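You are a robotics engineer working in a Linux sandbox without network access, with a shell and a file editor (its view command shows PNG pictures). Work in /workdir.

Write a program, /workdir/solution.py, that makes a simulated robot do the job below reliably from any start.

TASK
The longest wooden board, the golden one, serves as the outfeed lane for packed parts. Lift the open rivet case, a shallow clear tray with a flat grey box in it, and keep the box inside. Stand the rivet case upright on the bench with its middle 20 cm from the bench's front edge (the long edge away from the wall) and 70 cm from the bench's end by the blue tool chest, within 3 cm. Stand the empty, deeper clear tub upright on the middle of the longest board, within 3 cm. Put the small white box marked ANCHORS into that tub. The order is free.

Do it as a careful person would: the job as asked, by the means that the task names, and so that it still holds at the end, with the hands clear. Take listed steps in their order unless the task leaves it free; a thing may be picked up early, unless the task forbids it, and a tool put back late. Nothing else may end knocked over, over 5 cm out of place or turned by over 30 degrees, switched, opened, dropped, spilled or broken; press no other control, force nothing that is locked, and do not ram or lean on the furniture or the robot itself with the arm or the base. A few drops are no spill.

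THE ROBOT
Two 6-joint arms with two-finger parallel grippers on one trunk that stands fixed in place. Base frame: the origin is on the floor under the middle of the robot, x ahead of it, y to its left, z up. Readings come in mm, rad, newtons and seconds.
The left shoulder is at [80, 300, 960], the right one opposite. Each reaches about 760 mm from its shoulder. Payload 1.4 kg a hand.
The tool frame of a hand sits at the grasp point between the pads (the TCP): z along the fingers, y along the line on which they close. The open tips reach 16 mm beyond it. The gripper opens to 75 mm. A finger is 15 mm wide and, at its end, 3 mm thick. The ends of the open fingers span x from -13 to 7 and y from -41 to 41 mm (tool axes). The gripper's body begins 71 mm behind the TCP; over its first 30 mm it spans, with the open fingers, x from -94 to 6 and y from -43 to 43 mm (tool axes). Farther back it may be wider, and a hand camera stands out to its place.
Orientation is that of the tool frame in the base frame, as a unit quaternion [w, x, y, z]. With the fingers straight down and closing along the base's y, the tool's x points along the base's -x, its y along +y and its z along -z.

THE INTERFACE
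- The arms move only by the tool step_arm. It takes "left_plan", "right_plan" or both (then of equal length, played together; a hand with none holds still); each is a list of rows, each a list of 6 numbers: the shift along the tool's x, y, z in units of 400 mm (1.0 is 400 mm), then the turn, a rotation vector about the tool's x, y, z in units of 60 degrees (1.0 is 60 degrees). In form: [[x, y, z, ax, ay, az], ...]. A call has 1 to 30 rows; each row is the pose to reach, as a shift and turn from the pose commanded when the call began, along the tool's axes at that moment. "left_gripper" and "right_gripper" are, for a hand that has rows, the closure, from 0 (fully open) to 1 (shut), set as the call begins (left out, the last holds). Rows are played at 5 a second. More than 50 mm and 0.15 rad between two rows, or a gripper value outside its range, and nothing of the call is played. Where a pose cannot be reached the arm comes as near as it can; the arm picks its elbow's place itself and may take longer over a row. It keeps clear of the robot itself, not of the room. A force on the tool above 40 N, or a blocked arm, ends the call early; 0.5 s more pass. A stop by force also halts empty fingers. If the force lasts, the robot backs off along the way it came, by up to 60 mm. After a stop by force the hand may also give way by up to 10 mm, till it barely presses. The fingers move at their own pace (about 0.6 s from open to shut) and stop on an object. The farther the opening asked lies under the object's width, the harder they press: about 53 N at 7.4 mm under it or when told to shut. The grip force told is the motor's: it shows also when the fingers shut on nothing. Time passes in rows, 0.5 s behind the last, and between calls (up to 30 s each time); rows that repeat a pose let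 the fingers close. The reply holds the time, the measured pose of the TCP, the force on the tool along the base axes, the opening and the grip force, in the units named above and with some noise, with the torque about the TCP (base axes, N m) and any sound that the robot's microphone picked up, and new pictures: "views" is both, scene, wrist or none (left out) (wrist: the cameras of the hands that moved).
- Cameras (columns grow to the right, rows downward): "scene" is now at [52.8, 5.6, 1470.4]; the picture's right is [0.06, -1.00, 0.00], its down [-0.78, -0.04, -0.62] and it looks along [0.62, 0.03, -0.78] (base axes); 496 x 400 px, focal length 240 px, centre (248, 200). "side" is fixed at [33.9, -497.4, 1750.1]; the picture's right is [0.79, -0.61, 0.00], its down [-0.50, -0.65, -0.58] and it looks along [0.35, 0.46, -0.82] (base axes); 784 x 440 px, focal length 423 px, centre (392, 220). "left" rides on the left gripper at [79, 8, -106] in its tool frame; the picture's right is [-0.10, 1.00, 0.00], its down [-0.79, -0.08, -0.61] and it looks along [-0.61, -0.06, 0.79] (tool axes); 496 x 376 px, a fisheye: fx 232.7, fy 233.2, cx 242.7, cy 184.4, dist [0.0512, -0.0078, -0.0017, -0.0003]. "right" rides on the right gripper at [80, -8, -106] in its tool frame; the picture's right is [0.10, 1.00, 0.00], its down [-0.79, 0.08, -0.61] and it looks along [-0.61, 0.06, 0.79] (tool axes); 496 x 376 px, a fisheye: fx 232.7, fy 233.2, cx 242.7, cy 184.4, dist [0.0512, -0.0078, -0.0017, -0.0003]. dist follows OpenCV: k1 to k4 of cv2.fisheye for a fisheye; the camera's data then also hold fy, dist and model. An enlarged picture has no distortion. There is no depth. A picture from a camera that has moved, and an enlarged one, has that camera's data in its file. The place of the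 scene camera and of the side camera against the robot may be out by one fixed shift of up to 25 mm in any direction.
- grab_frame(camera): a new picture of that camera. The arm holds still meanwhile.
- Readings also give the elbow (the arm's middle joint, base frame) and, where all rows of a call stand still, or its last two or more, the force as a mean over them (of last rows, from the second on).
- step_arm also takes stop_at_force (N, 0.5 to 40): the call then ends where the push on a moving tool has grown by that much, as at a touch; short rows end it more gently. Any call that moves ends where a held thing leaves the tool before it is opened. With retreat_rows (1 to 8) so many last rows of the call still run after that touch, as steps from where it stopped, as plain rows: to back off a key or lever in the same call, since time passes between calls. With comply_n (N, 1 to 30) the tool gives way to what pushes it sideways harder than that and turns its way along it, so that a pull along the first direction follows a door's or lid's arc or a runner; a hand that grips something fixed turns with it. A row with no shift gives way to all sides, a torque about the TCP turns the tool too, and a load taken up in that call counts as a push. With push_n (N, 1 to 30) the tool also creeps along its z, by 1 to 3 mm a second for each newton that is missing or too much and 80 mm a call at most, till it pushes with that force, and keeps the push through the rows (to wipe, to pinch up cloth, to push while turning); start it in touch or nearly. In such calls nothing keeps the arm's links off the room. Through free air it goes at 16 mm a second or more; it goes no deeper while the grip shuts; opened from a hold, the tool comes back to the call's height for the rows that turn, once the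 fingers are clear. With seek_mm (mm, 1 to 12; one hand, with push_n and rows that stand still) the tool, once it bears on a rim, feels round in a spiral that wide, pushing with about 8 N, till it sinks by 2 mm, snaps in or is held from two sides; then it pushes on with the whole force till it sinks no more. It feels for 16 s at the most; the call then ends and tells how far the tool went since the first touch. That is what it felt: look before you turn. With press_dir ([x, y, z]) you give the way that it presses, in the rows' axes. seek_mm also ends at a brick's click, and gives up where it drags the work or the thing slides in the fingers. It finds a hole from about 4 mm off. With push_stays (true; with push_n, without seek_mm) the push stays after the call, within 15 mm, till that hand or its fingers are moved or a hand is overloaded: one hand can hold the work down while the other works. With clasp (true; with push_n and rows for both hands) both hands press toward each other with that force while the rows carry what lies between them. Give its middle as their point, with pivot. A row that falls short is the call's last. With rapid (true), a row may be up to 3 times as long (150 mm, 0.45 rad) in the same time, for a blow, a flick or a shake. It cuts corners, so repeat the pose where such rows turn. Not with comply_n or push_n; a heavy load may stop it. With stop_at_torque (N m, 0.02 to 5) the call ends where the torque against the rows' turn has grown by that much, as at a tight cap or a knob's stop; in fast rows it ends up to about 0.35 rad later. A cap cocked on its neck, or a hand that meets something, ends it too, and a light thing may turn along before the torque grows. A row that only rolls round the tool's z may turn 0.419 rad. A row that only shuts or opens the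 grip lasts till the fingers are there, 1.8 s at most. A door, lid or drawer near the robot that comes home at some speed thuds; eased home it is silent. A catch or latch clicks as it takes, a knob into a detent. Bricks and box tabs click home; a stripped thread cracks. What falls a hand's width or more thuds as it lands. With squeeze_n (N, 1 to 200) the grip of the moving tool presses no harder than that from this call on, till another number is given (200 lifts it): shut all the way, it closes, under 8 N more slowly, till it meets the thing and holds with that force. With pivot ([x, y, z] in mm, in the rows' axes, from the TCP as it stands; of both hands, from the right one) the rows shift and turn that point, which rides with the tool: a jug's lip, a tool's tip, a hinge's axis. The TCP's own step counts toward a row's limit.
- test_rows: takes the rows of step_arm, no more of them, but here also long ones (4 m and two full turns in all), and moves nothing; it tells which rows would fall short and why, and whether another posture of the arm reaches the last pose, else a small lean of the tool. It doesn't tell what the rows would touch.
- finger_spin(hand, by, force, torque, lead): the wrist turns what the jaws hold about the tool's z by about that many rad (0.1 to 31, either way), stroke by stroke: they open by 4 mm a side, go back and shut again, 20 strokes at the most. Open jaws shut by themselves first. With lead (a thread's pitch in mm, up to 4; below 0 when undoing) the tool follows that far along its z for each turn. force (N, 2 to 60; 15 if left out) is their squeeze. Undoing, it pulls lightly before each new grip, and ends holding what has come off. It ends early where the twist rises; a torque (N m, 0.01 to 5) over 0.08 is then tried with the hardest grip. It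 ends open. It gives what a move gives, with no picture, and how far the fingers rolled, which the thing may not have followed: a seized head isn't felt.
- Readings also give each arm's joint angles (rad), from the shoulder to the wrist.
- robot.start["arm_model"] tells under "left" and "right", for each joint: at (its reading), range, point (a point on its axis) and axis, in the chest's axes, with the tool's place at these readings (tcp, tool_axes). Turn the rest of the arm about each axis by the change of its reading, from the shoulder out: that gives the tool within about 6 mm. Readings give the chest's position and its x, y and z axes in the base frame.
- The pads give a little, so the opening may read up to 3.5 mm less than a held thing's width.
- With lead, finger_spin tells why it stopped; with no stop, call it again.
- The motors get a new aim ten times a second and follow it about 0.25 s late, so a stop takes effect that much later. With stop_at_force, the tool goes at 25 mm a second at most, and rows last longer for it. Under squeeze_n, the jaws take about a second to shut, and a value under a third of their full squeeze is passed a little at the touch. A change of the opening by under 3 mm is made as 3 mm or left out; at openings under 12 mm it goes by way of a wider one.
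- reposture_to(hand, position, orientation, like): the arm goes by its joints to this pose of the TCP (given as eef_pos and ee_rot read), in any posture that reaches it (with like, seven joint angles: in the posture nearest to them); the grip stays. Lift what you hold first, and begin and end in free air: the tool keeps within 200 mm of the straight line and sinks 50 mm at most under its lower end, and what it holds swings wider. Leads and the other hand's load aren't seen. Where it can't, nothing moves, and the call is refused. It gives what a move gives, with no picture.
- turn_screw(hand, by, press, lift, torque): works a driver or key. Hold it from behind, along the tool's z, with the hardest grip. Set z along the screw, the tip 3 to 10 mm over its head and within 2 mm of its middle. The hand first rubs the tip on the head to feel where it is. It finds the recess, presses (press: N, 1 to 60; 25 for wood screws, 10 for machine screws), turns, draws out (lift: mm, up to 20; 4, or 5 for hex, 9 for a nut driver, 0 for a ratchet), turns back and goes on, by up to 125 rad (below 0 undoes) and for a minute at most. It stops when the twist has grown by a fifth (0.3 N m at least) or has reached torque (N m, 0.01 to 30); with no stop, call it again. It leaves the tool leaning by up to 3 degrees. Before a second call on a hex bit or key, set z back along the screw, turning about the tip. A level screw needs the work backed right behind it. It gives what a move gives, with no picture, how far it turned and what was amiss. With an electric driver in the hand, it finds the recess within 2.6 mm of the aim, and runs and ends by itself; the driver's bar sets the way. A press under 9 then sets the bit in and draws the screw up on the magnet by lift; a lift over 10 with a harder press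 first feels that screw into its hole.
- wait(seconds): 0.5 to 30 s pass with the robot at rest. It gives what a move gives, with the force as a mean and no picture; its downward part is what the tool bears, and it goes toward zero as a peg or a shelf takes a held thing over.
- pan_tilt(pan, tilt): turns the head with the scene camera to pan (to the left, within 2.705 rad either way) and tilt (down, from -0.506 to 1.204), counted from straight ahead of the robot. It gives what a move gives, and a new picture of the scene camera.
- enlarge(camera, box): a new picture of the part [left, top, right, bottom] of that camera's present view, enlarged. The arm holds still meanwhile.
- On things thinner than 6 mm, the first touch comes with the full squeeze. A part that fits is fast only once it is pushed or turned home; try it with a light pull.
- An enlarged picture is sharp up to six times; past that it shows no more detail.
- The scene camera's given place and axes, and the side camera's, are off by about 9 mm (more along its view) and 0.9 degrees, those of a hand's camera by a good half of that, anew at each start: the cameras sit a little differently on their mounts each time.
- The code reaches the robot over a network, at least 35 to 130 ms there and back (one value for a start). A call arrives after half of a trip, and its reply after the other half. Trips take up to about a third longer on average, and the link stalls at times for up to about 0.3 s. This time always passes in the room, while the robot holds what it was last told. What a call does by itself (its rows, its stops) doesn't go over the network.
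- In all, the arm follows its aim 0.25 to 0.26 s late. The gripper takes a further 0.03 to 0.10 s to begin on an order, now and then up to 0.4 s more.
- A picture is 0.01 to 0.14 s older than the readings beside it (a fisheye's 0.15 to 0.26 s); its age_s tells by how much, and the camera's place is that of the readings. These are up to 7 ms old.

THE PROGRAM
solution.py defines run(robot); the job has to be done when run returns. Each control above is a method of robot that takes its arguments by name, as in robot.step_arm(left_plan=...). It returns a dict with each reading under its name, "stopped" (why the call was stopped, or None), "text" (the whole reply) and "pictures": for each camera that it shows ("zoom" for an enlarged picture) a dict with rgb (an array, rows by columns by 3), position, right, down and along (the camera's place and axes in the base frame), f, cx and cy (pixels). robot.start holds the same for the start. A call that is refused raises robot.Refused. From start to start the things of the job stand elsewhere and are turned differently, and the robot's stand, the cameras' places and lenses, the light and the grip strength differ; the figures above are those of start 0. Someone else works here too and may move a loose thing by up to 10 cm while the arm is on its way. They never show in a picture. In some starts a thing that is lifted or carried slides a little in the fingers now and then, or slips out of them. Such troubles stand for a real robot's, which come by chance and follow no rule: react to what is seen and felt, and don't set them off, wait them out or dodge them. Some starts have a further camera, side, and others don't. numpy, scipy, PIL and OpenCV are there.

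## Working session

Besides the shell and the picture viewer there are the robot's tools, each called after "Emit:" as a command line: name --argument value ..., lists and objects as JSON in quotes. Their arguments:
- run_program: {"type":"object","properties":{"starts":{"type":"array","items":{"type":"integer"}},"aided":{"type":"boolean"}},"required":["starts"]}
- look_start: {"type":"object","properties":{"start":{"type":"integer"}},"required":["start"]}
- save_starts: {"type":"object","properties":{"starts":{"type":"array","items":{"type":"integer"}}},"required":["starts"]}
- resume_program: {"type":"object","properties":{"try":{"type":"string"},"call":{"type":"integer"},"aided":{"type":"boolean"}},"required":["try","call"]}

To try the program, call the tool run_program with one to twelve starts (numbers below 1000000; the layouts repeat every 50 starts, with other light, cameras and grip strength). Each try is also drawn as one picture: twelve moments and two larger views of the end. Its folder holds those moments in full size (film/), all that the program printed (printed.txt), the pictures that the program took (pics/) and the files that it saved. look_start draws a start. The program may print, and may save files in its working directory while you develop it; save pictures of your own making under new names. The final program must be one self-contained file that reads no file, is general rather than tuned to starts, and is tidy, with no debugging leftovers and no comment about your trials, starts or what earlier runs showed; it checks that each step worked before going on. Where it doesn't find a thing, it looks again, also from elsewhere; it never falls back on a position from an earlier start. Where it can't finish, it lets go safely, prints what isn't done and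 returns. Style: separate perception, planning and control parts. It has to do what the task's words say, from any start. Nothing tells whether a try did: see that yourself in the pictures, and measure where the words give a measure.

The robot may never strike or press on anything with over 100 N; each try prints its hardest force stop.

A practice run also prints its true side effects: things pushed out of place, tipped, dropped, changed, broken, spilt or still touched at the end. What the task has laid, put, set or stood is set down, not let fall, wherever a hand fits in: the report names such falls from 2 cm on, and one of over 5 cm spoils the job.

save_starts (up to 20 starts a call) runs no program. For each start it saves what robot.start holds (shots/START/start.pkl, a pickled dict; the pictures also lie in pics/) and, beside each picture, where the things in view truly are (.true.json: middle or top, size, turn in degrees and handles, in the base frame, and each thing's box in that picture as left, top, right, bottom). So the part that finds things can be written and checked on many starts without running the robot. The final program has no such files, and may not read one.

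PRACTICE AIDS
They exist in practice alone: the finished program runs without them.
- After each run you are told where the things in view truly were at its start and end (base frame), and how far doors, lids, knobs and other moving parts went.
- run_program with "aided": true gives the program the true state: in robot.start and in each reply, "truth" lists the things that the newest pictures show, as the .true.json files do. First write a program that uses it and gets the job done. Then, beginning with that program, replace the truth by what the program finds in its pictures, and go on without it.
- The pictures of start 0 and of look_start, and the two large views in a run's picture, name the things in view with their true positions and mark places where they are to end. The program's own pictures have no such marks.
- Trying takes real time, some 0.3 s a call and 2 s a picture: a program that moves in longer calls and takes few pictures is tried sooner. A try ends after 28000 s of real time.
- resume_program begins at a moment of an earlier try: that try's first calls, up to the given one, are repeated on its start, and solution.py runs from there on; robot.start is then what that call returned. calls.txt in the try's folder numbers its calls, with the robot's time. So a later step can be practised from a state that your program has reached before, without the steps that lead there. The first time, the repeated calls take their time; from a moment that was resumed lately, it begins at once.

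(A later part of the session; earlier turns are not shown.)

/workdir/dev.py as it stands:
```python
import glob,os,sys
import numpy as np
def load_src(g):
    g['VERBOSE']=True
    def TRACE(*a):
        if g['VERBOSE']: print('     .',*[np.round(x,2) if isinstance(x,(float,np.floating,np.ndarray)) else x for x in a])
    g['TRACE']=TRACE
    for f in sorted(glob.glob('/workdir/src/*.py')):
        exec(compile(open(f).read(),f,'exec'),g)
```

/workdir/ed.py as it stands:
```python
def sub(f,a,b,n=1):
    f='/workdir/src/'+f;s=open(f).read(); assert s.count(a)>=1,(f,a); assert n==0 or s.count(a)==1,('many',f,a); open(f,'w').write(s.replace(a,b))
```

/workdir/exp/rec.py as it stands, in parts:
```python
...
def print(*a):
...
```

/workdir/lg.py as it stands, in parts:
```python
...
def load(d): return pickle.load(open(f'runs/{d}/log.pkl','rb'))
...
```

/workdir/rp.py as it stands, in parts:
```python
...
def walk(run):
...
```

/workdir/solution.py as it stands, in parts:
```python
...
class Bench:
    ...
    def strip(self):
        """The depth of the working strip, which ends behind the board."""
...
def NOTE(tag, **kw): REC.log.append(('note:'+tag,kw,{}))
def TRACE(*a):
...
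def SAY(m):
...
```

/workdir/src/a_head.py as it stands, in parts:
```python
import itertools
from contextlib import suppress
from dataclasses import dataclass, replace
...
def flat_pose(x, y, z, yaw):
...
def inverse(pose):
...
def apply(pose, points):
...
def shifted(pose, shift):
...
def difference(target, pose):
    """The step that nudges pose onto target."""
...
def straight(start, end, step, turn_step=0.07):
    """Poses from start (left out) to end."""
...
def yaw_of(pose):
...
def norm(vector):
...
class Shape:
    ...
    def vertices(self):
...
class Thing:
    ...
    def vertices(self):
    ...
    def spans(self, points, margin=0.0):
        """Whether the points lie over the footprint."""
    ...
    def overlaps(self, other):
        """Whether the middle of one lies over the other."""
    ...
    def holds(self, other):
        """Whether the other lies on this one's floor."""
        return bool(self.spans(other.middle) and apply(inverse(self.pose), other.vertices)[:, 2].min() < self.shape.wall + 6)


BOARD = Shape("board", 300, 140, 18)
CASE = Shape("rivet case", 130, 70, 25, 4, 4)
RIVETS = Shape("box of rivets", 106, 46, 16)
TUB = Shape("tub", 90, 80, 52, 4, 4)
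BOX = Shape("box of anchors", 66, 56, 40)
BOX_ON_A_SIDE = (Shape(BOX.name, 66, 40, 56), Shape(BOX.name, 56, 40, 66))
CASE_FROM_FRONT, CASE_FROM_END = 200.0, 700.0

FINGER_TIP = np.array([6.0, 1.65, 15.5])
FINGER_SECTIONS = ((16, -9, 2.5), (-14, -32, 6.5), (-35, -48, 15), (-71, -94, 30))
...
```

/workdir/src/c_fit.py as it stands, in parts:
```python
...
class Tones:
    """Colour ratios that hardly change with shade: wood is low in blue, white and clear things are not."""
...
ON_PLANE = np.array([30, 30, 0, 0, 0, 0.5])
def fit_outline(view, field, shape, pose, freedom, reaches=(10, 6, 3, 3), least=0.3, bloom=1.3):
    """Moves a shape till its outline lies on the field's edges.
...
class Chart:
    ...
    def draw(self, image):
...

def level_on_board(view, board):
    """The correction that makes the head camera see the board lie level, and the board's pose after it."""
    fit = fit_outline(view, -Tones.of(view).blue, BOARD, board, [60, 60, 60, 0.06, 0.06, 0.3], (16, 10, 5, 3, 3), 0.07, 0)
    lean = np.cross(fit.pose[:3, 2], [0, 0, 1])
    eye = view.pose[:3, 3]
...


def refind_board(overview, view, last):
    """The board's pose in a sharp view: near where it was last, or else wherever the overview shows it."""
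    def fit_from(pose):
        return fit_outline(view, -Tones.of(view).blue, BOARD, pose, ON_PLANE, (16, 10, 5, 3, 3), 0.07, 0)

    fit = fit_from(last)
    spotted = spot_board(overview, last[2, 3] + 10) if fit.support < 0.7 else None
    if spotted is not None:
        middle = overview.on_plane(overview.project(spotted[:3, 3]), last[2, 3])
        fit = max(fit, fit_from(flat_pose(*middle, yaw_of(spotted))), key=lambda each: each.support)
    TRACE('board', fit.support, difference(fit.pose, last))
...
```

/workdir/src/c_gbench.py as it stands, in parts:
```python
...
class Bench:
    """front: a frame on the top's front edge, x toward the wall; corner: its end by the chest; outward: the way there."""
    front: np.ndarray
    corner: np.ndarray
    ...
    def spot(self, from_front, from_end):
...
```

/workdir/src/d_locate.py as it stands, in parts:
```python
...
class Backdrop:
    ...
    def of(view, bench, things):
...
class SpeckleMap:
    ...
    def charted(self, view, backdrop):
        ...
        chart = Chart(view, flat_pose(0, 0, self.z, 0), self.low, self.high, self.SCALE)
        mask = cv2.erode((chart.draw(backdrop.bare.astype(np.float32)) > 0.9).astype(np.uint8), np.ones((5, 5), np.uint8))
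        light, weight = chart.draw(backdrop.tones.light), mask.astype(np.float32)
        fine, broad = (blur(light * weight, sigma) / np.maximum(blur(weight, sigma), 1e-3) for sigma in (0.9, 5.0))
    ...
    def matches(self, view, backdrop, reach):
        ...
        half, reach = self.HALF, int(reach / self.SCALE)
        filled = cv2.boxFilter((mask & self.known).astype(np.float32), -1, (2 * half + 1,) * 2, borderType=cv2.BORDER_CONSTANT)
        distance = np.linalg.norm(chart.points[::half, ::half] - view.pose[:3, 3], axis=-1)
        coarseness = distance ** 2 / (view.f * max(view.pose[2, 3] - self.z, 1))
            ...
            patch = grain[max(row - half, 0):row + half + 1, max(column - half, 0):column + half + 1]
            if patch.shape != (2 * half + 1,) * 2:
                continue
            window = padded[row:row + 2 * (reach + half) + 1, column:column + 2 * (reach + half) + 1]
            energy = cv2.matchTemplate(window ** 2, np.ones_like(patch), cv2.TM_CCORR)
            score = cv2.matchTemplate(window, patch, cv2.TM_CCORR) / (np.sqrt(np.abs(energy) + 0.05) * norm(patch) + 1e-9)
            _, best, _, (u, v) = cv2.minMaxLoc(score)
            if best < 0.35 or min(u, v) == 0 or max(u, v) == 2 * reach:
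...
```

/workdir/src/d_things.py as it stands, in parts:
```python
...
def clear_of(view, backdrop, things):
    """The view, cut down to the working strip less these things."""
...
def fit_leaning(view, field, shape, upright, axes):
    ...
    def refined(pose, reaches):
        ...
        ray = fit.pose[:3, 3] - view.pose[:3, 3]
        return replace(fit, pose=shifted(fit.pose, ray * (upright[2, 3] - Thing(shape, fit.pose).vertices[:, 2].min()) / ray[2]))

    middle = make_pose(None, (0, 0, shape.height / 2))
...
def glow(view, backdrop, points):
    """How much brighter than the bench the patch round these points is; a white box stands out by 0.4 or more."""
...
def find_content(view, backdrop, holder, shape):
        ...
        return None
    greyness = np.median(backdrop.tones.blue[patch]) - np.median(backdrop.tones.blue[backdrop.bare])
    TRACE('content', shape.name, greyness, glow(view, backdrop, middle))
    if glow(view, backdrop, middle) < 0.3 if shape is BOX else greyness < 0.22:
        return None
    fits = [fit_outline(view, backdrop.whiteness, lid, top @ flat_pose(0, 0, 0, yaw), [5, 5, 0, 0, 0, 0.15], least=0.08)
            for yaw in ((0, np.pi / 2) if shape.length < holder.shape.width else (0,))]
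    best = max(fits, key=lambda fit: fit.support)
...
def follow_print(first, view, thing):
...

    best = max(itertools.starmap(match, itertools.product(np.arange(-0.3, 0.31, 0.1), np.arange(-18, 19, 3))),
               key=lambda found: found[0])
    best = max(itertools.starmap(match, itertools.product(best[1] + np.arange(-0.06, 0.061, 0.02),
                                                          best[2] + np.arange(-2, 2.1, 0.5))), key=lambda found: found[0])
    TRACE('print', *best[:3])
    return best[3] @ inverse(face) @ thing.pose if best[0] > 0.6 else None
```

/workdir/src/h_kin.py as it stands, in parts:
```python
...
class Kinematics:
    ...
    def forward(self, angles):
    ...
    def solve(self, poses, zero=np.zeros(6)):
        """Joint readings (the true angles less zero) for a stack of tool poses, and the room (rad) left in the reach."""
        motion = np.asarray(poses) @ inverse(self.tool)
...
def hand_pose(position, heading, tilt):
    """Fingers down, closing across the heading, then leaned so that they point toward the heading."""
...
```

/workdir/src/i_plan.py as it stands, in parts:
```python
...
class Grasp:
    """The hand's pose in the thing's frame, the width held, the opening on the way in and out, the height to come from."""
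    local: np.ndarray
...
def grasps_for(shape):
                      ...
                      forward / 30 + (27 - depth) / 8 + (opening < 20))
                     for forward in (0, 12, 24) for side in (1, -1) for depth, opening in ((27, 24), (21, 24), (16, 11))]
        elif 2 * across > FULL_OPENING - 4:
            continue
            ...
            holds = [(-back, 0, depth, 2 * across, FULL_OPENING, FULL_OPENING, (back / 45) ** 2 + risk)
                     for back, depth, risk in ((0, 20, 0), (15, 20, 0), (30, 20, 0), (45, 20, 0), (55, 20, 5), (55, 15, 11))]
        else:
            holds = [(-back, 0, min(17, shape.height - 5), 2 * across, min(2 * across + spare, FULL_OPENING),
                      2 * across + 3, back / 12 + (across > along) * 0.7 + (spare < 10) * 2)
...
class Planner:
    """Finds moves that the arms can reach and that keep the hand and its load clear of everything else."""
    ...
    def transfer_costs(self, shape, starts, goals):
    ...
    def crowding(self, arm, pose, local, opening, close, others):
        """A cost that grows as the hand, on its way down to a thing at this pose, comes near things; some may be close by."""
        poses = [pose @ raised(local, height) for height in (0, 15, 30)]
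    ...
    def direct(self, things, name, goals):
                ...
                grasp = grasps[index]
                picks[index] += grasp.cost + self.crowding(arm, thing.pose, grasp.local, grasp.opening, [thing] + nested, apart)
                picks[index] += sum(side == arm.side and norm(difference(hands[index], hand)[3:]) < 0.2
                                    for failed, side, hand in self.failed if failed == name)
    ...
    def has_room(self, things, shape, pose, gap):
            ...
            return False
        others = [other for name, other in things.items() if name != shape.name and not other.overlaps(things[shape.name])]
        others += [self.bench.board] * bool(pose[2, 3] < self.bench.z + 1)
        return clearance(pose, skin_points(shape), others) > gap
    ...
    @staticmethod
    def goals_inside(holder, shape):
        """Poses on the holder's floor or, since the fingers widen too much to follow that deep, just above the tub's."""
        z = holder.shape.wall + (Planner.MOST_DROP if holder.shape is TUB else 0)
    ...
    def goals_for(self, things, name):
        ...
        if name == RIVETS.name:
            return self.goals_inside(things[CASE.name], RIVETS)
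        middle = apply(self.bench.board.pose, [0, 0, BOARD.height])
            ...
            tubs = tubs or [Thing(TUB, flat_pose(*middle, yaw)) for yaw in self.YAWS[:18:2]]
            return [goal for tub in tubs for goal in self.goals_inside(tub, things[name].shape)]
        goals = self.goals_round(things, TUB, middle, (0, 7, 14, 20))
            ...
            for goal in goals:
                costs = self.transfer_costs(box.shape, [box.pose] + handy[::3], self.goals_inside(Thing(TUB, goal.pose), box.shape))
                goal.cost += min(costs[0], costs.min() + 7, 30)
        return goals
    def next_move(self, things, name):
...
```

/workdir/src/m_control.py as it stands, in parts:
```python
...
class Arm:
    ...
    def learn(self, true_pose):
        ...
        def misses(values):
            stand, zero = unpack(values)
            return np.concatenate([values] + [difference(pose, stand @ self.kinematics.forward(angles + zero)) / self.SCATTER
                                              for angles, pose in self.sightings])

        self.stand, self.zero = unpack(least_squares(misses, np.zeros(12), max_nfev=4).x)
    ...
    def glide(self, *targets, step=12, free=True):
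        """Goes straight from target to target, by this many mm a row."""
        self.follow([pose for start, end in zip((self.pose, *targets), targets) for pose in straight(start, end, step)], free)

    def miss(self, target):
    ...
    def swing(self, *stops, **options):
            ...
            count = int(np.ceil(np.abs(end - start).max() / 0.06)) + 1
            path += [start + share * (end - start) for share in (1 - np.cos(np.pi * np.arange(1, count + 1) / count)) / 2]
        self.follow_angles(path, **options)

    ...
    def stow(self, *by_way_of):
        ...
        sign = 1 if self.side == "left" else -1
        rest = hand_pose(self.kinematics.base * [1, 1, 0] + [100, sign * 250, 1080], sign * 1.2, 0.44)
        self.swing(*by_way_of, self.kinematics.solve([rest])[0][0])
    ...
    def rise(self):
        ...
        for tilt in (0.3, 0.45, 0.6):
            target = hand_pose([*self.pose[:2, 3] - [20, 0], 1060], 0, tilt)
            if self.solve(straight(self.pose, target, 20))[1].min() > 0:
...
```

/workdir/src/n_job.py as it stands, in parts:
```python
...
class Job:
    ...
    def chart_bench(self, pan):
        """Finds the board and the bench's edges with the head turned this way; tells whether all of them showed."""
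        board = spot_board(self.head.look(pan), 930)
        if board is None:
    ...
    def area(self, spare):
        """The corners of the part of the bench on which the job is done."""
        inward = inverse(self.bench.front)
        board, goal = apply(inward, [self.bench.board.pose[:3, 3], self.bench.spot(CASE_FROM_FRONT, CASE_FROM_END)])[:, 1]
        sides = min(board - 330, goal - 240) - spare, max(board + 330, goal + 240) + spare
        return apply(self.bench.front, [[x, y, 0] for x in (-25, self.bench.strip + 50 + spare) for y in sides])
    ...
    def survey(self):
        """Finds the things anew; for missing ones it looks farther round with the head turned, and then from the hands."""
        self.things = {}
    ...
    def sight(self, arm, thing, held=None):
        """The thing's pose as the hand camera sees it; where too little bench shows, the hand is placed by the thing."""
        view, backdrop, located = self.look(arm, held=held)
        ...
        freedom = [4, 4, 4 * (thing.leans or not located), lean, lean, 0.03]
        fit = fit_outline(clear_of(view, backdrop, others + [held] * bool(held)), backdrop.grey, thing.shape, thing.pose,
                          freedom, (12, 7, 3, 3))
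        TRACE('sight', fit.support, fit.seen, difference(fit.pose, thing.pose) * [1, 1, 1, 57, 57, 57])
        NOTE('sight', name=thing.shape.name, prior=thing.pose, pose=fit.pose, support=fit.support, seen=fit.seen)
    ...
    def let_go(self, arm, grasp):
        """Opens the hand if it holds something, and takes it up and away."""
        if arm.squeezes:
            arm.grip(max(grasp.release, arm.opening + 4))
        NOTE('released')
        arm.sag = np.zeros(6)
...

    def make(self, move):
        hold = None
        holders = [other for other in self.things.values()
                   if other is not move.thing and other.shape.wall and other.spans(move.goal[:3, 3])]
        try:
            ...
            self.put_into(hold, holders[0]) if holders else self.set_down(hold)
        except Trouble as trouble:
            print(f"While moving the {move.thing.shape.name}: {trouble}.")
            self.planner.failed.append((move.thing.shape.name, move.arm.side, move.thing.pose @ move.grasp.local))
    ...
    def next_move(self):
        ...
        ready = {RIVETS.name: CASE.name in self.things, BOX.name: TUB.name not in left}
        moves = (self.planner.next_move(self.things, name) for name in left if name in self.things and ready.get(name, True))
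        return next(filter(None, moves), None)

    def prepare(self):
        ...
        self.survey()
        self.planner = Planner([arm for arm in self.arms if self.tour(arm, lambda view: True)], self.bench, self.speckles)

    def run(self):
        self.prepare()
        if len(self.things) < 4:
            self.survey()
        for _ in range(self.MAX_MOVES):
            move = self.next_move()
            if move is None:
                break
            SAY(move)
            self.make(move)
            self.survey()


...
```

```bash
cd /workdir && cat > t35.py <<'EOF'
import glob,pickle,numpy as np,sys
job={'rivet case','wall anchor tub','box of anchors','box of rivets'}
n=0
for d in sorted(glob.glob('runs/*/log.pkl')):
    if d[5:8]<'006': continue
    log=pickle.load(open(d,'rb'));first={};moved={}
    for tag,kw,r in log:
        for t in (r.get('truth') or []) if isinstance(r,dict) else []:
            if t['name'] in job: continue
            p=np.array(t.get('centre',t.get('top',[0,0,0])),float)
            first.setdefault(t['name'],p)
            dd=np.linalg.norm(p-first[t['name']])
            if dd>1.5: moved[t['name']]=max(moved.get(t['name'],0),round(dd))
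    n+=1
    if moved: print(d,moved,flush=True)
print(n,'runs')
EOF
OMP_NUM_THREADS=1 timeout 550 python3 t35.py; du -sh runs; df -h /workdir | tail -1
```

```text
runs/010_start13/log.pkl {'oak sign board': 89, 'pine blank': 109, 'cherry blank': 38, 'pine offcut': 18}
49 runs
6.4G	runs
/dev/vda        252G  8.5G   73G  11% /
```

```bash
cd /workdir && OMP_NUM_THREADS=1 python3 rep.py 010_start13; cat > t36.py <<'EOF'
import pickle,numpy as np
log=pickle.load(open('runs/010_start13/log.pkl','rb'));last={};n=0
for tag,kw,r in log:
    if not tag.startswith('note') and tag!='start': n+=1
    for t in (r.get('truth') or []):
        p=np.array(t.get('centre',t.get('top',[0,0,0])),float)
        if t['name'] in last and np.linalg.norm(p-last[t['name']])>3: print(n,tag,t['name'],last[t['name']],p)
        last[t['name']]=p
    if r.get('stopped'): print(n,'STOP',r['stopped'][:150])
EOF
python3 t36.py | head -40; cat runs/010_start13/printed.txt | head
```

```text
010_start13 case 8 tub 2 box 153/-24 | | riv r t48 w70 c1.5 [59]TILT riv 14 | riv r t42 w70 c6.5 | tub r t39 w4 c2.8 [132]TILT tub 13 | tub r t60 w4 c2.2 | box r t33 w56 c0.8 [204]MOVED box 12 | box r t51 w56 c1.6 [216]MOVED tub 15 [216]MOVED box 39 [216]MOVED boa 17 | !box: the box has been moved. [218]MOVED tub 33 [218]MOVED box 50 [218]MOVED boa 33 | box r t54 w56 c5.5 | !box: the box has been moved. [231]sight0.35 [232]MOVED tub 16 [232]MOVED box 35 [232]MOVED boa 16 [233]MOVED tub 6 [233]MOVED box 14 [233]MOVED boa 6 | Not in place: box.
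38 step_arm rivet case [590. -91. 951.] [586. -92. 955.]
38 step_arm box of rivets [590. -90. 950.] [586. -92. 954.]
39 step_arm rivet case [586. -92. 955.] [589. -90. 962.]
39 step_arm box of rivets [586. -92. 954.] [589. -90. 961.]
42 step_arm rivet case [589. -90. 962.] [577. -47. 960.]
42 step_arm box of rivets [589. -90. 962.] [577. -47. 959.]
45 step_arm rivet case [577. -47. 960.] [560.  33. 961.]
45 step_arm box of rivets [577. -47. 959.] [559.  33. 961.]
48 step_arm rivet case [560.  33. 961.] [558.  35. 947.]
48 step_arm box of rivets [559.  33. 961.] [559.  45. 944.]
78 step_arm rivet case [559.  35. 947.] [556.  33. 957.]
78 step_arm box of rivets [561.  45. 944.] [558.  43. 954.]
79 step_arm rivet case [556.  33. 957.] [558.  33. 961.]
79 step_arm box of rivets [558.  43. 954.] [560.  43. 958.]
82 step_arm rivet case [558.  33. 961.] [575. 105. 960.]
82 step_arm box of rivets [560.  43. 958.] [575. 116. 960.]
85 step_arm rivet case [575. 105. 960.] [575. 109. 933.]
85 step_arm box of rivets [575. 116. 960.] [575. 120. 933.]
109 step_arm wall anchor tub [ 422. -256.  946.] [ 420. -257.  958.]
112 step_arm wall anchor tub [ 420. -257.  958.] [ 433. -231.  961.]
115 step_arm wall anchor tub [ 433. -231.  961.] [ 469. -165.  989.]
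118 step_arm wall anchor tub [ 469. -165.  989.] [ 505. -100.  990.]
121 step_arm wall anchor tub [ 505. -100.  990.] [ 488. -102.  957.]
144 step_arm wall anchor tub [ 488. -103.  957.] [ 481. -101.  977.]
147 step_arm wall anchor tub [ 481. -101.  977.] [ 508. -105.  981.]
150 step_arm wall anchor tub [ 508. -105.  981.] [ 590. -129.  981.]
153 step_arm wall anchor tub [ 590. -129.  981.] [ 590. -129.  964.]
178 step_arm box of anchors [421.  82. 940.] [421.  80. 948.]
179 step_arm box of anchors [421.  80. 948.] [421.  82. 952.]
182 step_arm box of anchors [421.  82. 953.] [436.  12. 946.]
185 step_arm box of anchors [436.  12. 946.] [455. -71. 950.]
188 step_arm box of anchors [455. -71. 950.] [ 477. -156.  980.]
191 step_arm box of anchors [ 477. -156.  980.] [ 496. -241.  972.]
194 step_arm box of anchors [ 496. -241.  972.] [ 492. -242.  951.]
195 step_arm box of anchors [ 492. -242.  951.] [ 494. -247.  952.]
198 step_arm box of anchors [ 496. -246.  952.] [ 499. -248.  951.]
199 step_arm box of anchors [ 499. -248.  951.] [ 502. -247.  952.]
201 step_arm box of anchors [ 504. -249.  951.] [ 507. -248.  951.]
204 step_arm box of anchors [ 509. -248.  950.] [ 503. -258.  950.]
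205 step_arm box of anchors [ 503. -258.  950.] [ 502. -259.  940.]
Not in place: box of anchors.
```

```bash
cd /workdir && cat > final.py <<'EOF'
import glob,re,ast
out=[]
for f in sorted(glob.glob('src/*.py')):
    for l in open(f).read().split('\n')[:-1]:
        if re.search(r'\b(TRACE|NOTE|SAY)\(',l) or l.strip()=='before = arm.pose': continue
        out.append(l)
s='\n'.join(out)+'\n'
ast.parse(s)
open('solution.py','w').write(s)
print(len(out),'lines')
for i,l in enumerate(out,1):
    if len(l)>120: print(i,len(l),l.strip()[:70])
EOF
python3 final.py
```

```text
1824 lines
144 125 return bool(self.spans(other.middle) and apply(inverse(self.pose), oth
394 122 fit = fit_outline(view, -Tones.of(view).blue, BOARD, board, [60, 60, 6
461 122 """front: a frame on the top's front edge, x toward the wall; corner: 
539 122 mask = cv2.erode((chart.draw(backdrop.bare.astype(np.float32)) > 0.9).
558 127 filled = cv2.boxFilter((mask & self.known).astype(np.float32), -1, (2 
572 122 score = cv2.matchTemplate(window, patch, cv2.TM_CCORR) / (np.sqrt(np.a
654 129 return replace(fit, pose=shifted(fit.pose, ray * (upright[2, 3] - Thin
799 122 best[2] + np.arange(-2, 2.1, 0.5))), key=lambda found: found[0])
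894 121 """Joint readings (the true angles less zero) for a stack of tool pose
969 123 """The hand's pose in the thing's frame, the width held, the opening o
986 121 for forward in (0, 12, 24) for side in (1, -1) for depth, opening in (
991 125 for back, depth, risk in ((0, 20, 0), (15, 20, 0), (30, 20, 0), (45, 2
1072 126 """A cost that grows as the hand, on its way down to a thing at this p
1132 128 picks[index] += grasp.cost + self.crowding(arm, thing.pose, grasp.loca
1164 123 others = [other for name, other in things.items() if name != shape.nam
1179 121 """Poses on the holder's floor or, since the fingers widen too much to
1278 132 costs = self.transfer_costs(box.shape, [box.pose] + handy[::3], self.g
1401 125 return np.concatenate([values] + [difference(pose, stand @ self.kinema
1450 126 self.follow([pose for start, end in zip((self.pose, *targets), targets
1481 122 path += [start + share * (end - start) for share in (1 - np.cos(np.pi 
1566 122 board, goal = apply(inward, [self.bench.board.pose[:3, 3], self.bench.
1576 123 """Finds the things anew; for missing ones it looks farther round with
1646 121 """The thing's pose as the hand camera sees it; where too little bench
1651 121 fit = fit_outline(clear_of(view, backdrop, others + [held] * bool(held
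1792 125 moves = (self.planner.next_move(self.things, name) for name in left if
1803 122 self.planner = Planner([arm for arm in self.arms if self.tour(arm, lam
```

```bash
cd /workdir && cat > tidy1.py <<'EOF'
from ed import sub
sub('a_head.py','import itertools\n','''"""Moves the rivet case to its spot on the bench, stands the tub on the golden board, and puts the anchors into it.

Perception fits the outlines of the board and the things to pictures, and places each hand camera by the bench's grain.
Planning picks an arm, a grasp and a low, clear path, by way of a free place where one move will not do.
Control makes one move at a time while it watches the things and the load, and then surveys the bench anew.
"""
import itertools
''')
sub('a_head.py','''        return bool(self.spans(other.middle) and apply(inverse(self.pose), other.vertices)[:, 2].min() < self.shape.wall + 6)
''','''        lowest = apply(inverse(self.pose), other.vertices)[:, 2].min()
        return bool(self.spans(other.middle) and lowest < self.shape.wall + 6)
''')
sub('a_head.py','''CASE_FROM_FRONT, CASE_FROM_END = 200.0, 700.0
''','''CASE_FROM_FRONT, CASE_FROM_END = 200.0, 700.0
ROUGH_BENCH_HEIGHT = 930.0
''')
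sub('c_fit.py','''    fit = fit_outline(view, -Tones.of(view).blue, BOARD, board, [60, 60, 60, 0.06, 0.06, 0.3], (16, 10, 5, 3, 3), 0.07, 0)
''','''    fit = fit_board(view, board, [60, 60, 60, 0.06, 0.06, 0.3])
''')
sub('c_fit.py','''def level_on_board(view, board):''','''def fit_board(view, pose, freedom):
    return fit_outline(view, -Tones.of(view).blue, BOARD, pose, freedom, (16, 10, 5, 3, 3), 0.07, 0)


def level_on_board(view, board):''')
sub('c_fit.py','''    def fit_from(pose):
        return fit_outline(view, -Tones.of(view).blue, BOARD, pose, ON_PLANE, (16, 10, 5, 3, 3), 0.07, 0)

    fit = fit_from(last)
''','''    fit = fit_board(view, last, ON_PLANE)
''')
sub('c_fit.py','''fit = max(fit, fit_from(flat_pose(*middle, yaw_of(spotted))), key''','''fit = max(fit, fit_board(view, flat_pose(*middle, yaw_of(spotted)), ON_PLANE), key''')
sub('c_gbench.py','''    """front: a frame on the top's front edge, x toward the wall; corner: its end by the chest; outward: the way there."""
''','''    """The bench top and the golden board on it.

    front: a frame on the front edge, x toward the wall; corner: that edge's end by the chest; outward: the way there."""
'''.replace("that edge's end","its end"))
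sub('d_locate.py','''        mask = cv2.erode((chart.draw(backdrop.bare.astype(np.float32)) > 0.9).astype(np.uint8), np.ones((5, 5), np.uint8))
''','''        bare = chart.draw(backdrop.bare.astype(np.float32)) > 0.9
        mask = cv2.erode(bare.astype(np.uint8), np.ones((5, 5), np.uint8))
''')
sub('d_locate.py','''        filled = cv2.boxFilter((mask & self.known).astype(np.float32), -1, (2 * half + 1,) * 2, borderType=cv2.BORDER_CONSTANT)
''','''        size = (2 * half + 1,) * 2
        filled = cv2.boxFilter((mask & self.known).astype(np.float32), -1, size, borderType=cv2.BORDER_CONSTANT)
''')
sub('d_locate.py','''            if patch.shape != (2 * half + 1,) * 2:''','''            if patch.shape != size:''')
sub('d_locate.py','''            energy = cv2.matchTemplate(window ** 2, np.ones_like(patch), cv2.TM_CCORR)
            score = cv2.matchTemplate(window, patch, cv2.TM_CCORR) / (np.sqrt(np.abs(energy) + 0.05) * norm(patch) + 1e-9)
''','''            energy = np.abs(cv2.matchTemplate(window ** 2, np.ones_like(patch), cv2.TM_CCORR))
            score = cv2.matchTemplate(window, patch, cv2.TM_CCORR) / (np.sqrt(energy + 0.05) * norm(patch) + 1e-9)
''')
sub('d_things.py','''        return replace(fit, pose=shifted(fit.pose, ray * (upright[2, 3] - Thing(shape, fit.pose).vertices[:, 2].min()) / ray[2]))
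''','''        rise = upright[2, 3] - Thing(shape, fit.pose).vertices[:, 2].min()
        return replace(fit, pose=shifted(fit.pose, ray * rise / ray[2]))
''')
sub('d_things.py','''    best = max(itertools.starmap(match, itertools.product(np.arange(-0.3, 0.31, 0.1), np.arange(-18, 19, 3))),
               key=lambda found: found[0])
    best = max(itertools.starmap(match, itertools.product(best[1] + np.arange(-0.06, 0.061, 0.02),
                                                          best[2] + np.arange(-2, 2.1, 0.5))), key=lambda found: found[0])
    TRACE('print', *best[:3])
    return best[3] @ inverse(face) @ thing.pose if best[0] > 0.6 else None
''','''    def best_match(pitches, depths):
        return max(itertools.starmap(match, itertools.product(pitches, depths)), key=lambda found: found[0])

    _, lean, reach, _ = best_match(np.arange(-0.3, 0.31, 0.1), np.arange(-18, 19, 3))
    likeness, _, _, moved = best_match(lean + np.arange(-0.06, 0.061, 0.02), reach + np.arange(-2, 2.1, 0.5))
    TRACE('print', likeness, lean, reach)
    return moved @ inverse(face) @ thing.pose if likeness > 0.6 else None
''')
sub('d_things.py','''    greyness = np.median(backdrop.tones.blue[patch]) - np.median(backdrop.tones.blue[backdrop.bare])
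    TRACE('content', shape.name, greyness, glow(view, backdrop, middle))
    if glow(view, backdrop, middle) < 0.3 if shape is BOX else greyness < 0.22:
        return None
''','''    greyness = np.median(backdrop.tones.blue[patch]) - np.median(backdrop.tones.blue[backdrop.bare])
    TRACE('content', shape.name, greyness, glow(view, backdrop, middle))
    is_there = glow(view, backdrop, middle) >= 0.3 if shape is BOX else greyness >= 0.22
    if not is_there:
        return None
''')
sub('h_kin.py','''"""Joint readings (the true angles less zero) for a stack of tool poses, and the room (rad) left in the reach."""''','''"""Joint readings (the true angles less zero) for a stack of tool poses, and the reach (rad) left at each."""''')
sub('i_plan.py','''    """The hand's pose in the thing's frame, the width held, the opening on the way in and out, the height to come from."""''','''    """The hand's pose in the thing's frame, the width held, the openings going in and out, the height to come from."""''')
sub('i_plan.py','''                     for forward in (0, 12, 24) for side in (1, -1) for depth, opening in ((27, 24), (21, 24), (16, 11))]
''','''                     for forward in (0, 12, 24) for side in (1, -1)
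                     for depth, opening in ((27, 24), (21, 24), (16, 11))]
''')
sub('i_plan.py','''                     for back, depth, risk in ((0, 20, 0), (15, 20, 0), (30, 20, 0), (45, 20, 0), (55, 20, 5), (55, 15, 11))]
''','''                     for back, depth, risk in ((0, 20, 0), (15, 20, 0), (30, 20, 0), (45, 20, 0),
                                               (55, 20, 5), (55, 15, 11))]
''')
sub('i_plan.py','''        """A cost that grows as the hand, on its way down to a thing at this pose, comes near things; some may be close by."""''','''        """A cost that grows as the hand, going down to a thing at this pose, nears things; some may be close by."""''')
sub('i_plan.py','''                picks[index] += grasp.cost + self.crowding(arm, thing.pose, grasp.local, grasp.opening, [thing] + nested, apart)
''','''                crowding = self.crowding(arm, thing.pose, grasp.local, grasp.opening, [thing] + nested, apart)
                picks[index] += grasp.cost + crowding
''')
sub('i_plan.py','''        others = [other for name, other in things.items() if name != shape.name and not other.overlaps(things[shape.name])]
''','''        others = [other for other in things.values() if not other.overlaps(things[shape.name])]
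''')
sub('i_plan.py','''        """Poses on the holder's floor or, since the fingers widen too much to follow that deep, just above the tub's."""''','''        """Poses on the holder's floor or, as the fingers widen too much to follow that deep, just above the tub's."""''')
sub('i_plan.py','''                costs = self.transfer_costs(box.shape, [box.pose] + handy[::3], self.goals_inside(Thing(TUB, goal.pose), box.shape))
''','''                inside = self.goals_inside(Thing(TUB, goal.pose), box.shape)
                costs = self.transfer_costs(box.shape, [box.pose] + handy[::3], inside)
''')
sub('m_control.py','''            return np.concatenate([values] + [difference(pose, stand @ self.kinematics.forward(angles + zero)) / self.SCATTER
                                              for angles, pose in self.sightings])
''','''            errors = [difference(pose, stand @ self.kinematics.forward(angles + zero))
                      for angles, pose in self.sightings]
            return np.r_[values, (errors / self.SCATTER).ravel()]
''')
sub('m_control.py','''        self.follow([pose for start, end in zip((self.pose, *targets), targets) for pose in straight(start, end, step)], free)
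''','''        legs = zip((self.pose, *targets), targets)
        self.follow([pose for start, end in legs for pose in straight(start, end, step)], free)
''')
sub('m_control.py','''            path += [start + share * (end - start) for share in (1 - np.cos(np.pi * np.arange(1, count + 1) / count)) / 2]
''','''            shares = (1 - np.cos(np.pi * np.arange(1, count + 1) / count)) / 2
            path += [start + share * (end - start) for share in shares]
''')
sub('m_control.py','''[100, sign * 250, 1080], sign * 1.2, 0.44)''','''[100, sign * 250, ROUGH_BENCH_HEIGHT + 150], sign * 1.2, 0.44)''')
sub('m_control.py','''        rest = hand_pose(self.kinematics.base * [1, 1, 0] + [100, sign * 250, ROUGH_BENCH_HEIGHT + 150], sign * 1.2, 0.44)
        self.swing(*by_way_of, self.kinematics.solve([rest])[0][0])
''','''        spot = self.kinematics.base * [1, 1, 0] + [100, sign * 250, ROUGH_BENCH_HEIGHT + 150]
        self.swing(*by_way_of, self.kinematics.solve([hand_pose(spot, sign * 1.2, 0.44)])[0][0])
''')
sub('m_control.py','''[20, 0], 1060], 0, tilt)''','''[20, 0], ROUGH_BENCH_HEIGHT + 130], 0, tilt)''')
sub('n_job.py','''self.head.look(pan), 930)''','''self.head.look(pan), ROUGH_BENCH_HEIGHT)''')
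sub('n_job.py','''        inward = inverse(self.bench.front)
        board, goal = apply(inward, [self.bench.board.pose[:3, 3], self.bench.spot(CASE_FROM_FRONT, CASE_FROM_END)])[:, 1]
''','''        middles = self.bench.board.pose[:3, 3], self.bench.spot(CASE_FROM_FRONT, CASE_FROM_END)
        board, goal = apply(inverse(self.bench.front), middles)[:, 1]
''')
sub('n_job.py','''"""Finds the things anew; for missing ones it looks farther round with the head turned, and then from the hands."""''','''"""Finds the things anew; for missing ones it looks round with the head turned, and then from the hands."""''')
sub('n_job.py','''"""The thing's pose as the hand camera sees it; where too little bench shows, the hand is placed by the thing."""''','''"""The thing's pose as the hand camera sees it; if too little bench shows, the hand is placed by the thing."""''')
sub('n_job.py','''        fit = fit_outline(clear_of(view, backdrop, others + [held] * bool(held)), backdrop.grey, thing.shape, thing.pose,
                          freedom, (12, 7, 3, 3))
''','''        unhidden = clear_of(view, backdrop, others + [held] * bool(held))
        fit = fit_outline(unhidden, backdrop.grey, thing.shape, thing.pose, freedom, (12, 7, 3, 3))
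''')
sub('n_job.py','''        moves = (self.planner.next_move(self.things, name) for name in left if name in self.things and ready.get(name, True))
        return next(filter(None, moves), None)
''','''        names = [name for name in left if name in self.things and ready.get(name, True)]
        return next(filter(None, (self.planner.next_move(self.things, name) for name in names)), None)
''')
sub('n_job.py','''        self.planner = Planner([arm for arm in self.arms if self.tour(arm, lambda view: True)], self.bench, self.speckles)

    def run(self):
        self.prepare()
        if len(self.things) < 4:
            self.survey()
        for _ in range(self.MAX_MOVES):
            move = self.next_move()
            if move is None:
                break
            SAY(move)
            self.make(move)
            self.survey()
''','''        calibrated = [arm for arm in self.arms if self.tour(arm, lambda view: True)]
        self.planner = Planner(calibrated, self.bench, self.speckles)

    def run(self):
        self.prepare()
        if len(self.things) < 4:
            self.survey()
        stuck = False
        for _ in range(self.MAX_MOVES):
            move = self.next_move()
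            if move:
                SAY(move)
                self.make(move)
            elif stuck or not self.left_to_do():
                break
            stuck = move is None
            self.survey()
''')
sub('n_job.py','''    def make(self, move):
        hold = None
''','''    def make(self, move):
        """Makes one move; whatever goes wrong, the load is set back down before the hand opens."""
        hold = None
''')
sub('n_job.py','''        except Trouble as trouble:
            print(f"While moving''','''        except Exception as trouble:
            print(f"While moving''')
sub('n_job.py','''    except Trouble as trouble:
        print(f"Stopped''','''    except Exception as trouble:
        print(f"Stopped''')
sub('n_job.py','''        if arm.squeezes:
            arm.grip(max(grasp.release, arm.opening + 4))
''','''        for _ in range(2):
            if arm.squeezes:
                with suppress(Trouble):
                    arm.grip(max(grasp.release, arm.opening + 4))
''')
EOF
python3 tidy1.py && python3 final.py
```

```text
1854 lines
```

```bash
cd /workdir && cat > lint.py <<'EOF'
import ast,collections,re
s=open('solution.py').read();t=ast.parse(s)
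names=collections.Counter(n.id for n in ast.walk(t) if isinstance(n,ast.Name) and isinstance(n.ctx,ast.Load))
attrs=collections.Counter(n.attr for n in ast.walk(t) if isinstance(n,ast.Attribute) and isinstance(n.ctx,ast.Load))
for n in ast.walk(t):
    if isinstance(n,(ast.FunctionDef,ast.ClassDef)) and not names[n.name] and not attrs[n.name] and not n.name.startswith('__'): print('unused def',n.name)
    if isinstance(n,(ast.Import,ast.ImportFrom)):
        for a in n.names:
            if not names[a.asname or a.name]: print('unused import',a.name)
    if isinstance(n,ast.FunctionDef):
        loads={x.id for x in ast.walk(n) if isinstance(x,ast.Name) and isinstance(x.ctx,ast.Load)}
        stores={x.id for x in ast.walk(n) if isinstance(x,ast.Name) and isinstance(x.ctx,ast.Store)}
        for v in stores-loads-{'_'}: print('unused var',n.name,v)
        for a in n.args.args:
            if a.arg not in loads and a.arg!='self': print('unused arg',n.name,a.arg)
    if isinstance(n,ast.Attribute) and isinstance(n.ctx,ast.Store) and not attrs[n.attr]: print('unused attr',n.attr)
for n in t.body:
    for c in [n]+(n.body if isinstance(n,ast.ClassDef) else []):
        if isinstance(c,(ast.Assign,ast.AnnAssign)):
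            for x in ast.walk(c):
                if isinstance(x,ast.Name) and isinstance(x.ctx,ast.Store) and not names[x.id] and not attrs[x.id]: print('unused const',x.id)
import builtins
defined={n.name for n in ast.walk(t) if isinstance(n,(ast.FunctionDef,ast.ClassDef))}|{n.id for n in ast.walk(t) if isinstance(n,ast.Name) and isinstance(n.ctx,ast.Store)}|{a.arg for n in ast.walk(t) if isinstance(n,ast.arguments) for a in n.args+n.kwonlyargs+[x for x in (n.vararg,n.kwarg) if x]}|{a.asname or a.name for n in ast.walk(t) if isinstance(n,(ast.Import,ast.ImportFrom)) for a in n.names}|set(dir(builtins))|{n.name for n in ast.walk(t) if isinstance(n,ast.ExceptHandler)}
print('undefined',set(names)-defined)
print([l for l in s.split('\n') if re.search(r'truth|pickle|open\(|#',l) and '====' not in l])
EOF
python3 lint.py; cat t29.py | head -40
```

```text
unused arg goals_inside shape
undefined set()
['# Geometry (mm, rad; poses are 4 x 4 matrices)', '# Perception', '# Planning', '# Control', '    # ---- getting to know the place', '    # ---- watching', '    # ---- handling', '    # ---- the whole job']
from rp import *
import rp,pickle
LOG=[];rp.TRACE=lambda *a:LOG.append(a)
D=pickle.load(open('tilts.pkl','rb'));seen=set();n=0;E=[];TT=[]
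keys=[k for k in D if any(k[0].startswith(a) for a in sys.argv[1:])]
for key in keys:
    v,front,bp,T,tb=D[key]
    sig=(key[0],str([t['centre'] for t in T.values()]))
    if sig in seen: continue
    seen.add(sig)
    bench=Bench(front,None,None,Thing(BOARD,bp));off=apply(bp,[0,0,9])-tb['centre']
    t0=time.time();th=Finder(v,bench,{}).find_all();dt=time.time()-t0;line='';TT.append(dt)
    for k,t in T.items():
        if k not in th: line+=' MISSING '+k;continue
        e=norm(th[k].middle-off-t['centre']);tl=np.degrees(np.arccos(min(th[k].pose[2,2],1)));E.append(e)
        if e>5 or abs(tl-(t['tilt']+5)%90+5)>2.5: line+=' %s e%.0f tilt %.0f/%.0f h%d'%(k[:3],e,tl,t['tilt'],th[k].shape.height)
    if RIVETS.name not in th: line+=' MISSING rivets'
    if line: print(key,line,'%.1fs'%dt)
print(len(seen),np.mean(E),np.mean(TT),max(TT))

for tag in ('content','thing'):
    for nm in (CASE,TUB,BOX,RIVETS):
        x=np.array([a[-3:-1] if tag=='thing' else a[2:] for a in LOG if a[0]==tag and a[1]==nm.name],float)
        if len(x): print(tag,nm.name,len(x),np.round(np.percentile(x,[0,10,50,100],axis=0).T*100).astype(int).tolist())
print('rim',sorted([round(float(a[1]),2) for a in LOG if a[0]=='rim' and a[2]])[::-1][:12])
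```

```bash
cd /workdir && OMP_NUM_THREADS=1 python3 sim_plan.py 0 2 5 10
```

```text
0 (540, -30) riv l t42 w70 c1.2 [ -5. 240.] | tub r t42 w4 c2.6 [0. 0.] | box l t51 w56 c2.0 [0. 0.] 5s
2 (590, -130) tub r t24 w4 c13.3 [-101. -220.] | riv r t48 w70 c9.3 [ -5. 240.] | tub r t42 w4 c2.8 [0. 0.] | box r t51 w66 c2.4 [0. 0.] 12s
5 (690, -80) box r t51 w56 c25.6 [-135. -140.] | riv r t57 w70 c20.6 [-101.  220.] | riv l t45 w70 c2.9 [ -5. 240.] | tub r t45 w4 c12.1 [-101. -260.] | tub r t63 w4 c8.0 [-7.  0.] | box r t66 w56 c4.1 [-7.  0.] 14s
10 (590, -80) box l t33 w56 c12.9 [-135.  340.] | riv r t42 w70 c9.3 [-101.  220.] | riv l t39 w70 c1.0 [ -5. 240.] | tub r t48 w4 c3.7 [0. 0.] | box l t63 w56 c3.6 [0. 0.] 15s
```

```bash
cd /workdir && python3 - <<'EOF'
from ed import sub
sub('i_plan.py','def goals_inside(holder, shape):','def goals_inside(holder):')
sub('i_plan.py','self.goals_inside(things[CASE.name], RIVETS)','self.goals_inside(things[CASE.name])')
sub('i_plan.py','self.goals_inside(tub, things[name].shape)','self.goals_inside(tub)')
sub('i_plan.py','''                inside = self.goals_inside(Thing(TUB, goal.pose), box.shape)
''','''                inside = self.goals_inside(Thing(TUB, goal.pose))
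''')
EOF
grep -n goals_inside src/*.py; python3 final.py; python3 lint.py; OMP_NUM_THREADS=1 timeout 500 python3 t29.py 011 | tail -22
```

```text
src/i_plan.py:258:    def goals_inside(holder):
src/i_plan.py:347:            return self.goals_inside(things[CASE.name])
src/i_plan.py:352:            return [goal for tub in tubs for goal in self.goals_inside(tub)]
src/i_plan.py:358:                inside = self.goals_inside(Thing(TUB, goal.pose))
1854 lines
undefined set()
['# Geometry (mm, rad; poses are 4 x 4 matrices)', '# Perception', '# Planning', '# Control', '    # ---- getting to know the place', '    # ---- watching', '    # ---- handling', '    # ---- the whole job']
('011_start13', 136)  box e9 tilt 0/90 h40 4.3s
('011_start17', 152)  box e12 tilt 0/90 h40 4.2s
('011_start18', 214)  box e15 tilt 0/90 h40 4.1s
39 1.735408084827198 4.195078611373901 5.08271336555481
content box of anchors 4 [[16, 19, 28, 29], [39, 45, 61, 72]]
content box of rivets 39 [[31, 32, 33, 33], [20, 24, 27, 47]]
thing rivet case 39 [[94, 94, 99, 100], [18, 20, 24, 32]]
thing tub 39 [[80, 86, 93, 100], [-13, -12, -2, 74]]
thing box of anchors 31 [[71, 80, 98, 100], [51, 52, 56, 58]]
rim [0.78, 0.71, 0.71, 0.58, 0.35, 0.28, 0.26, 0.24, 0.22, 0.19, 0.15, 0.15]
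```

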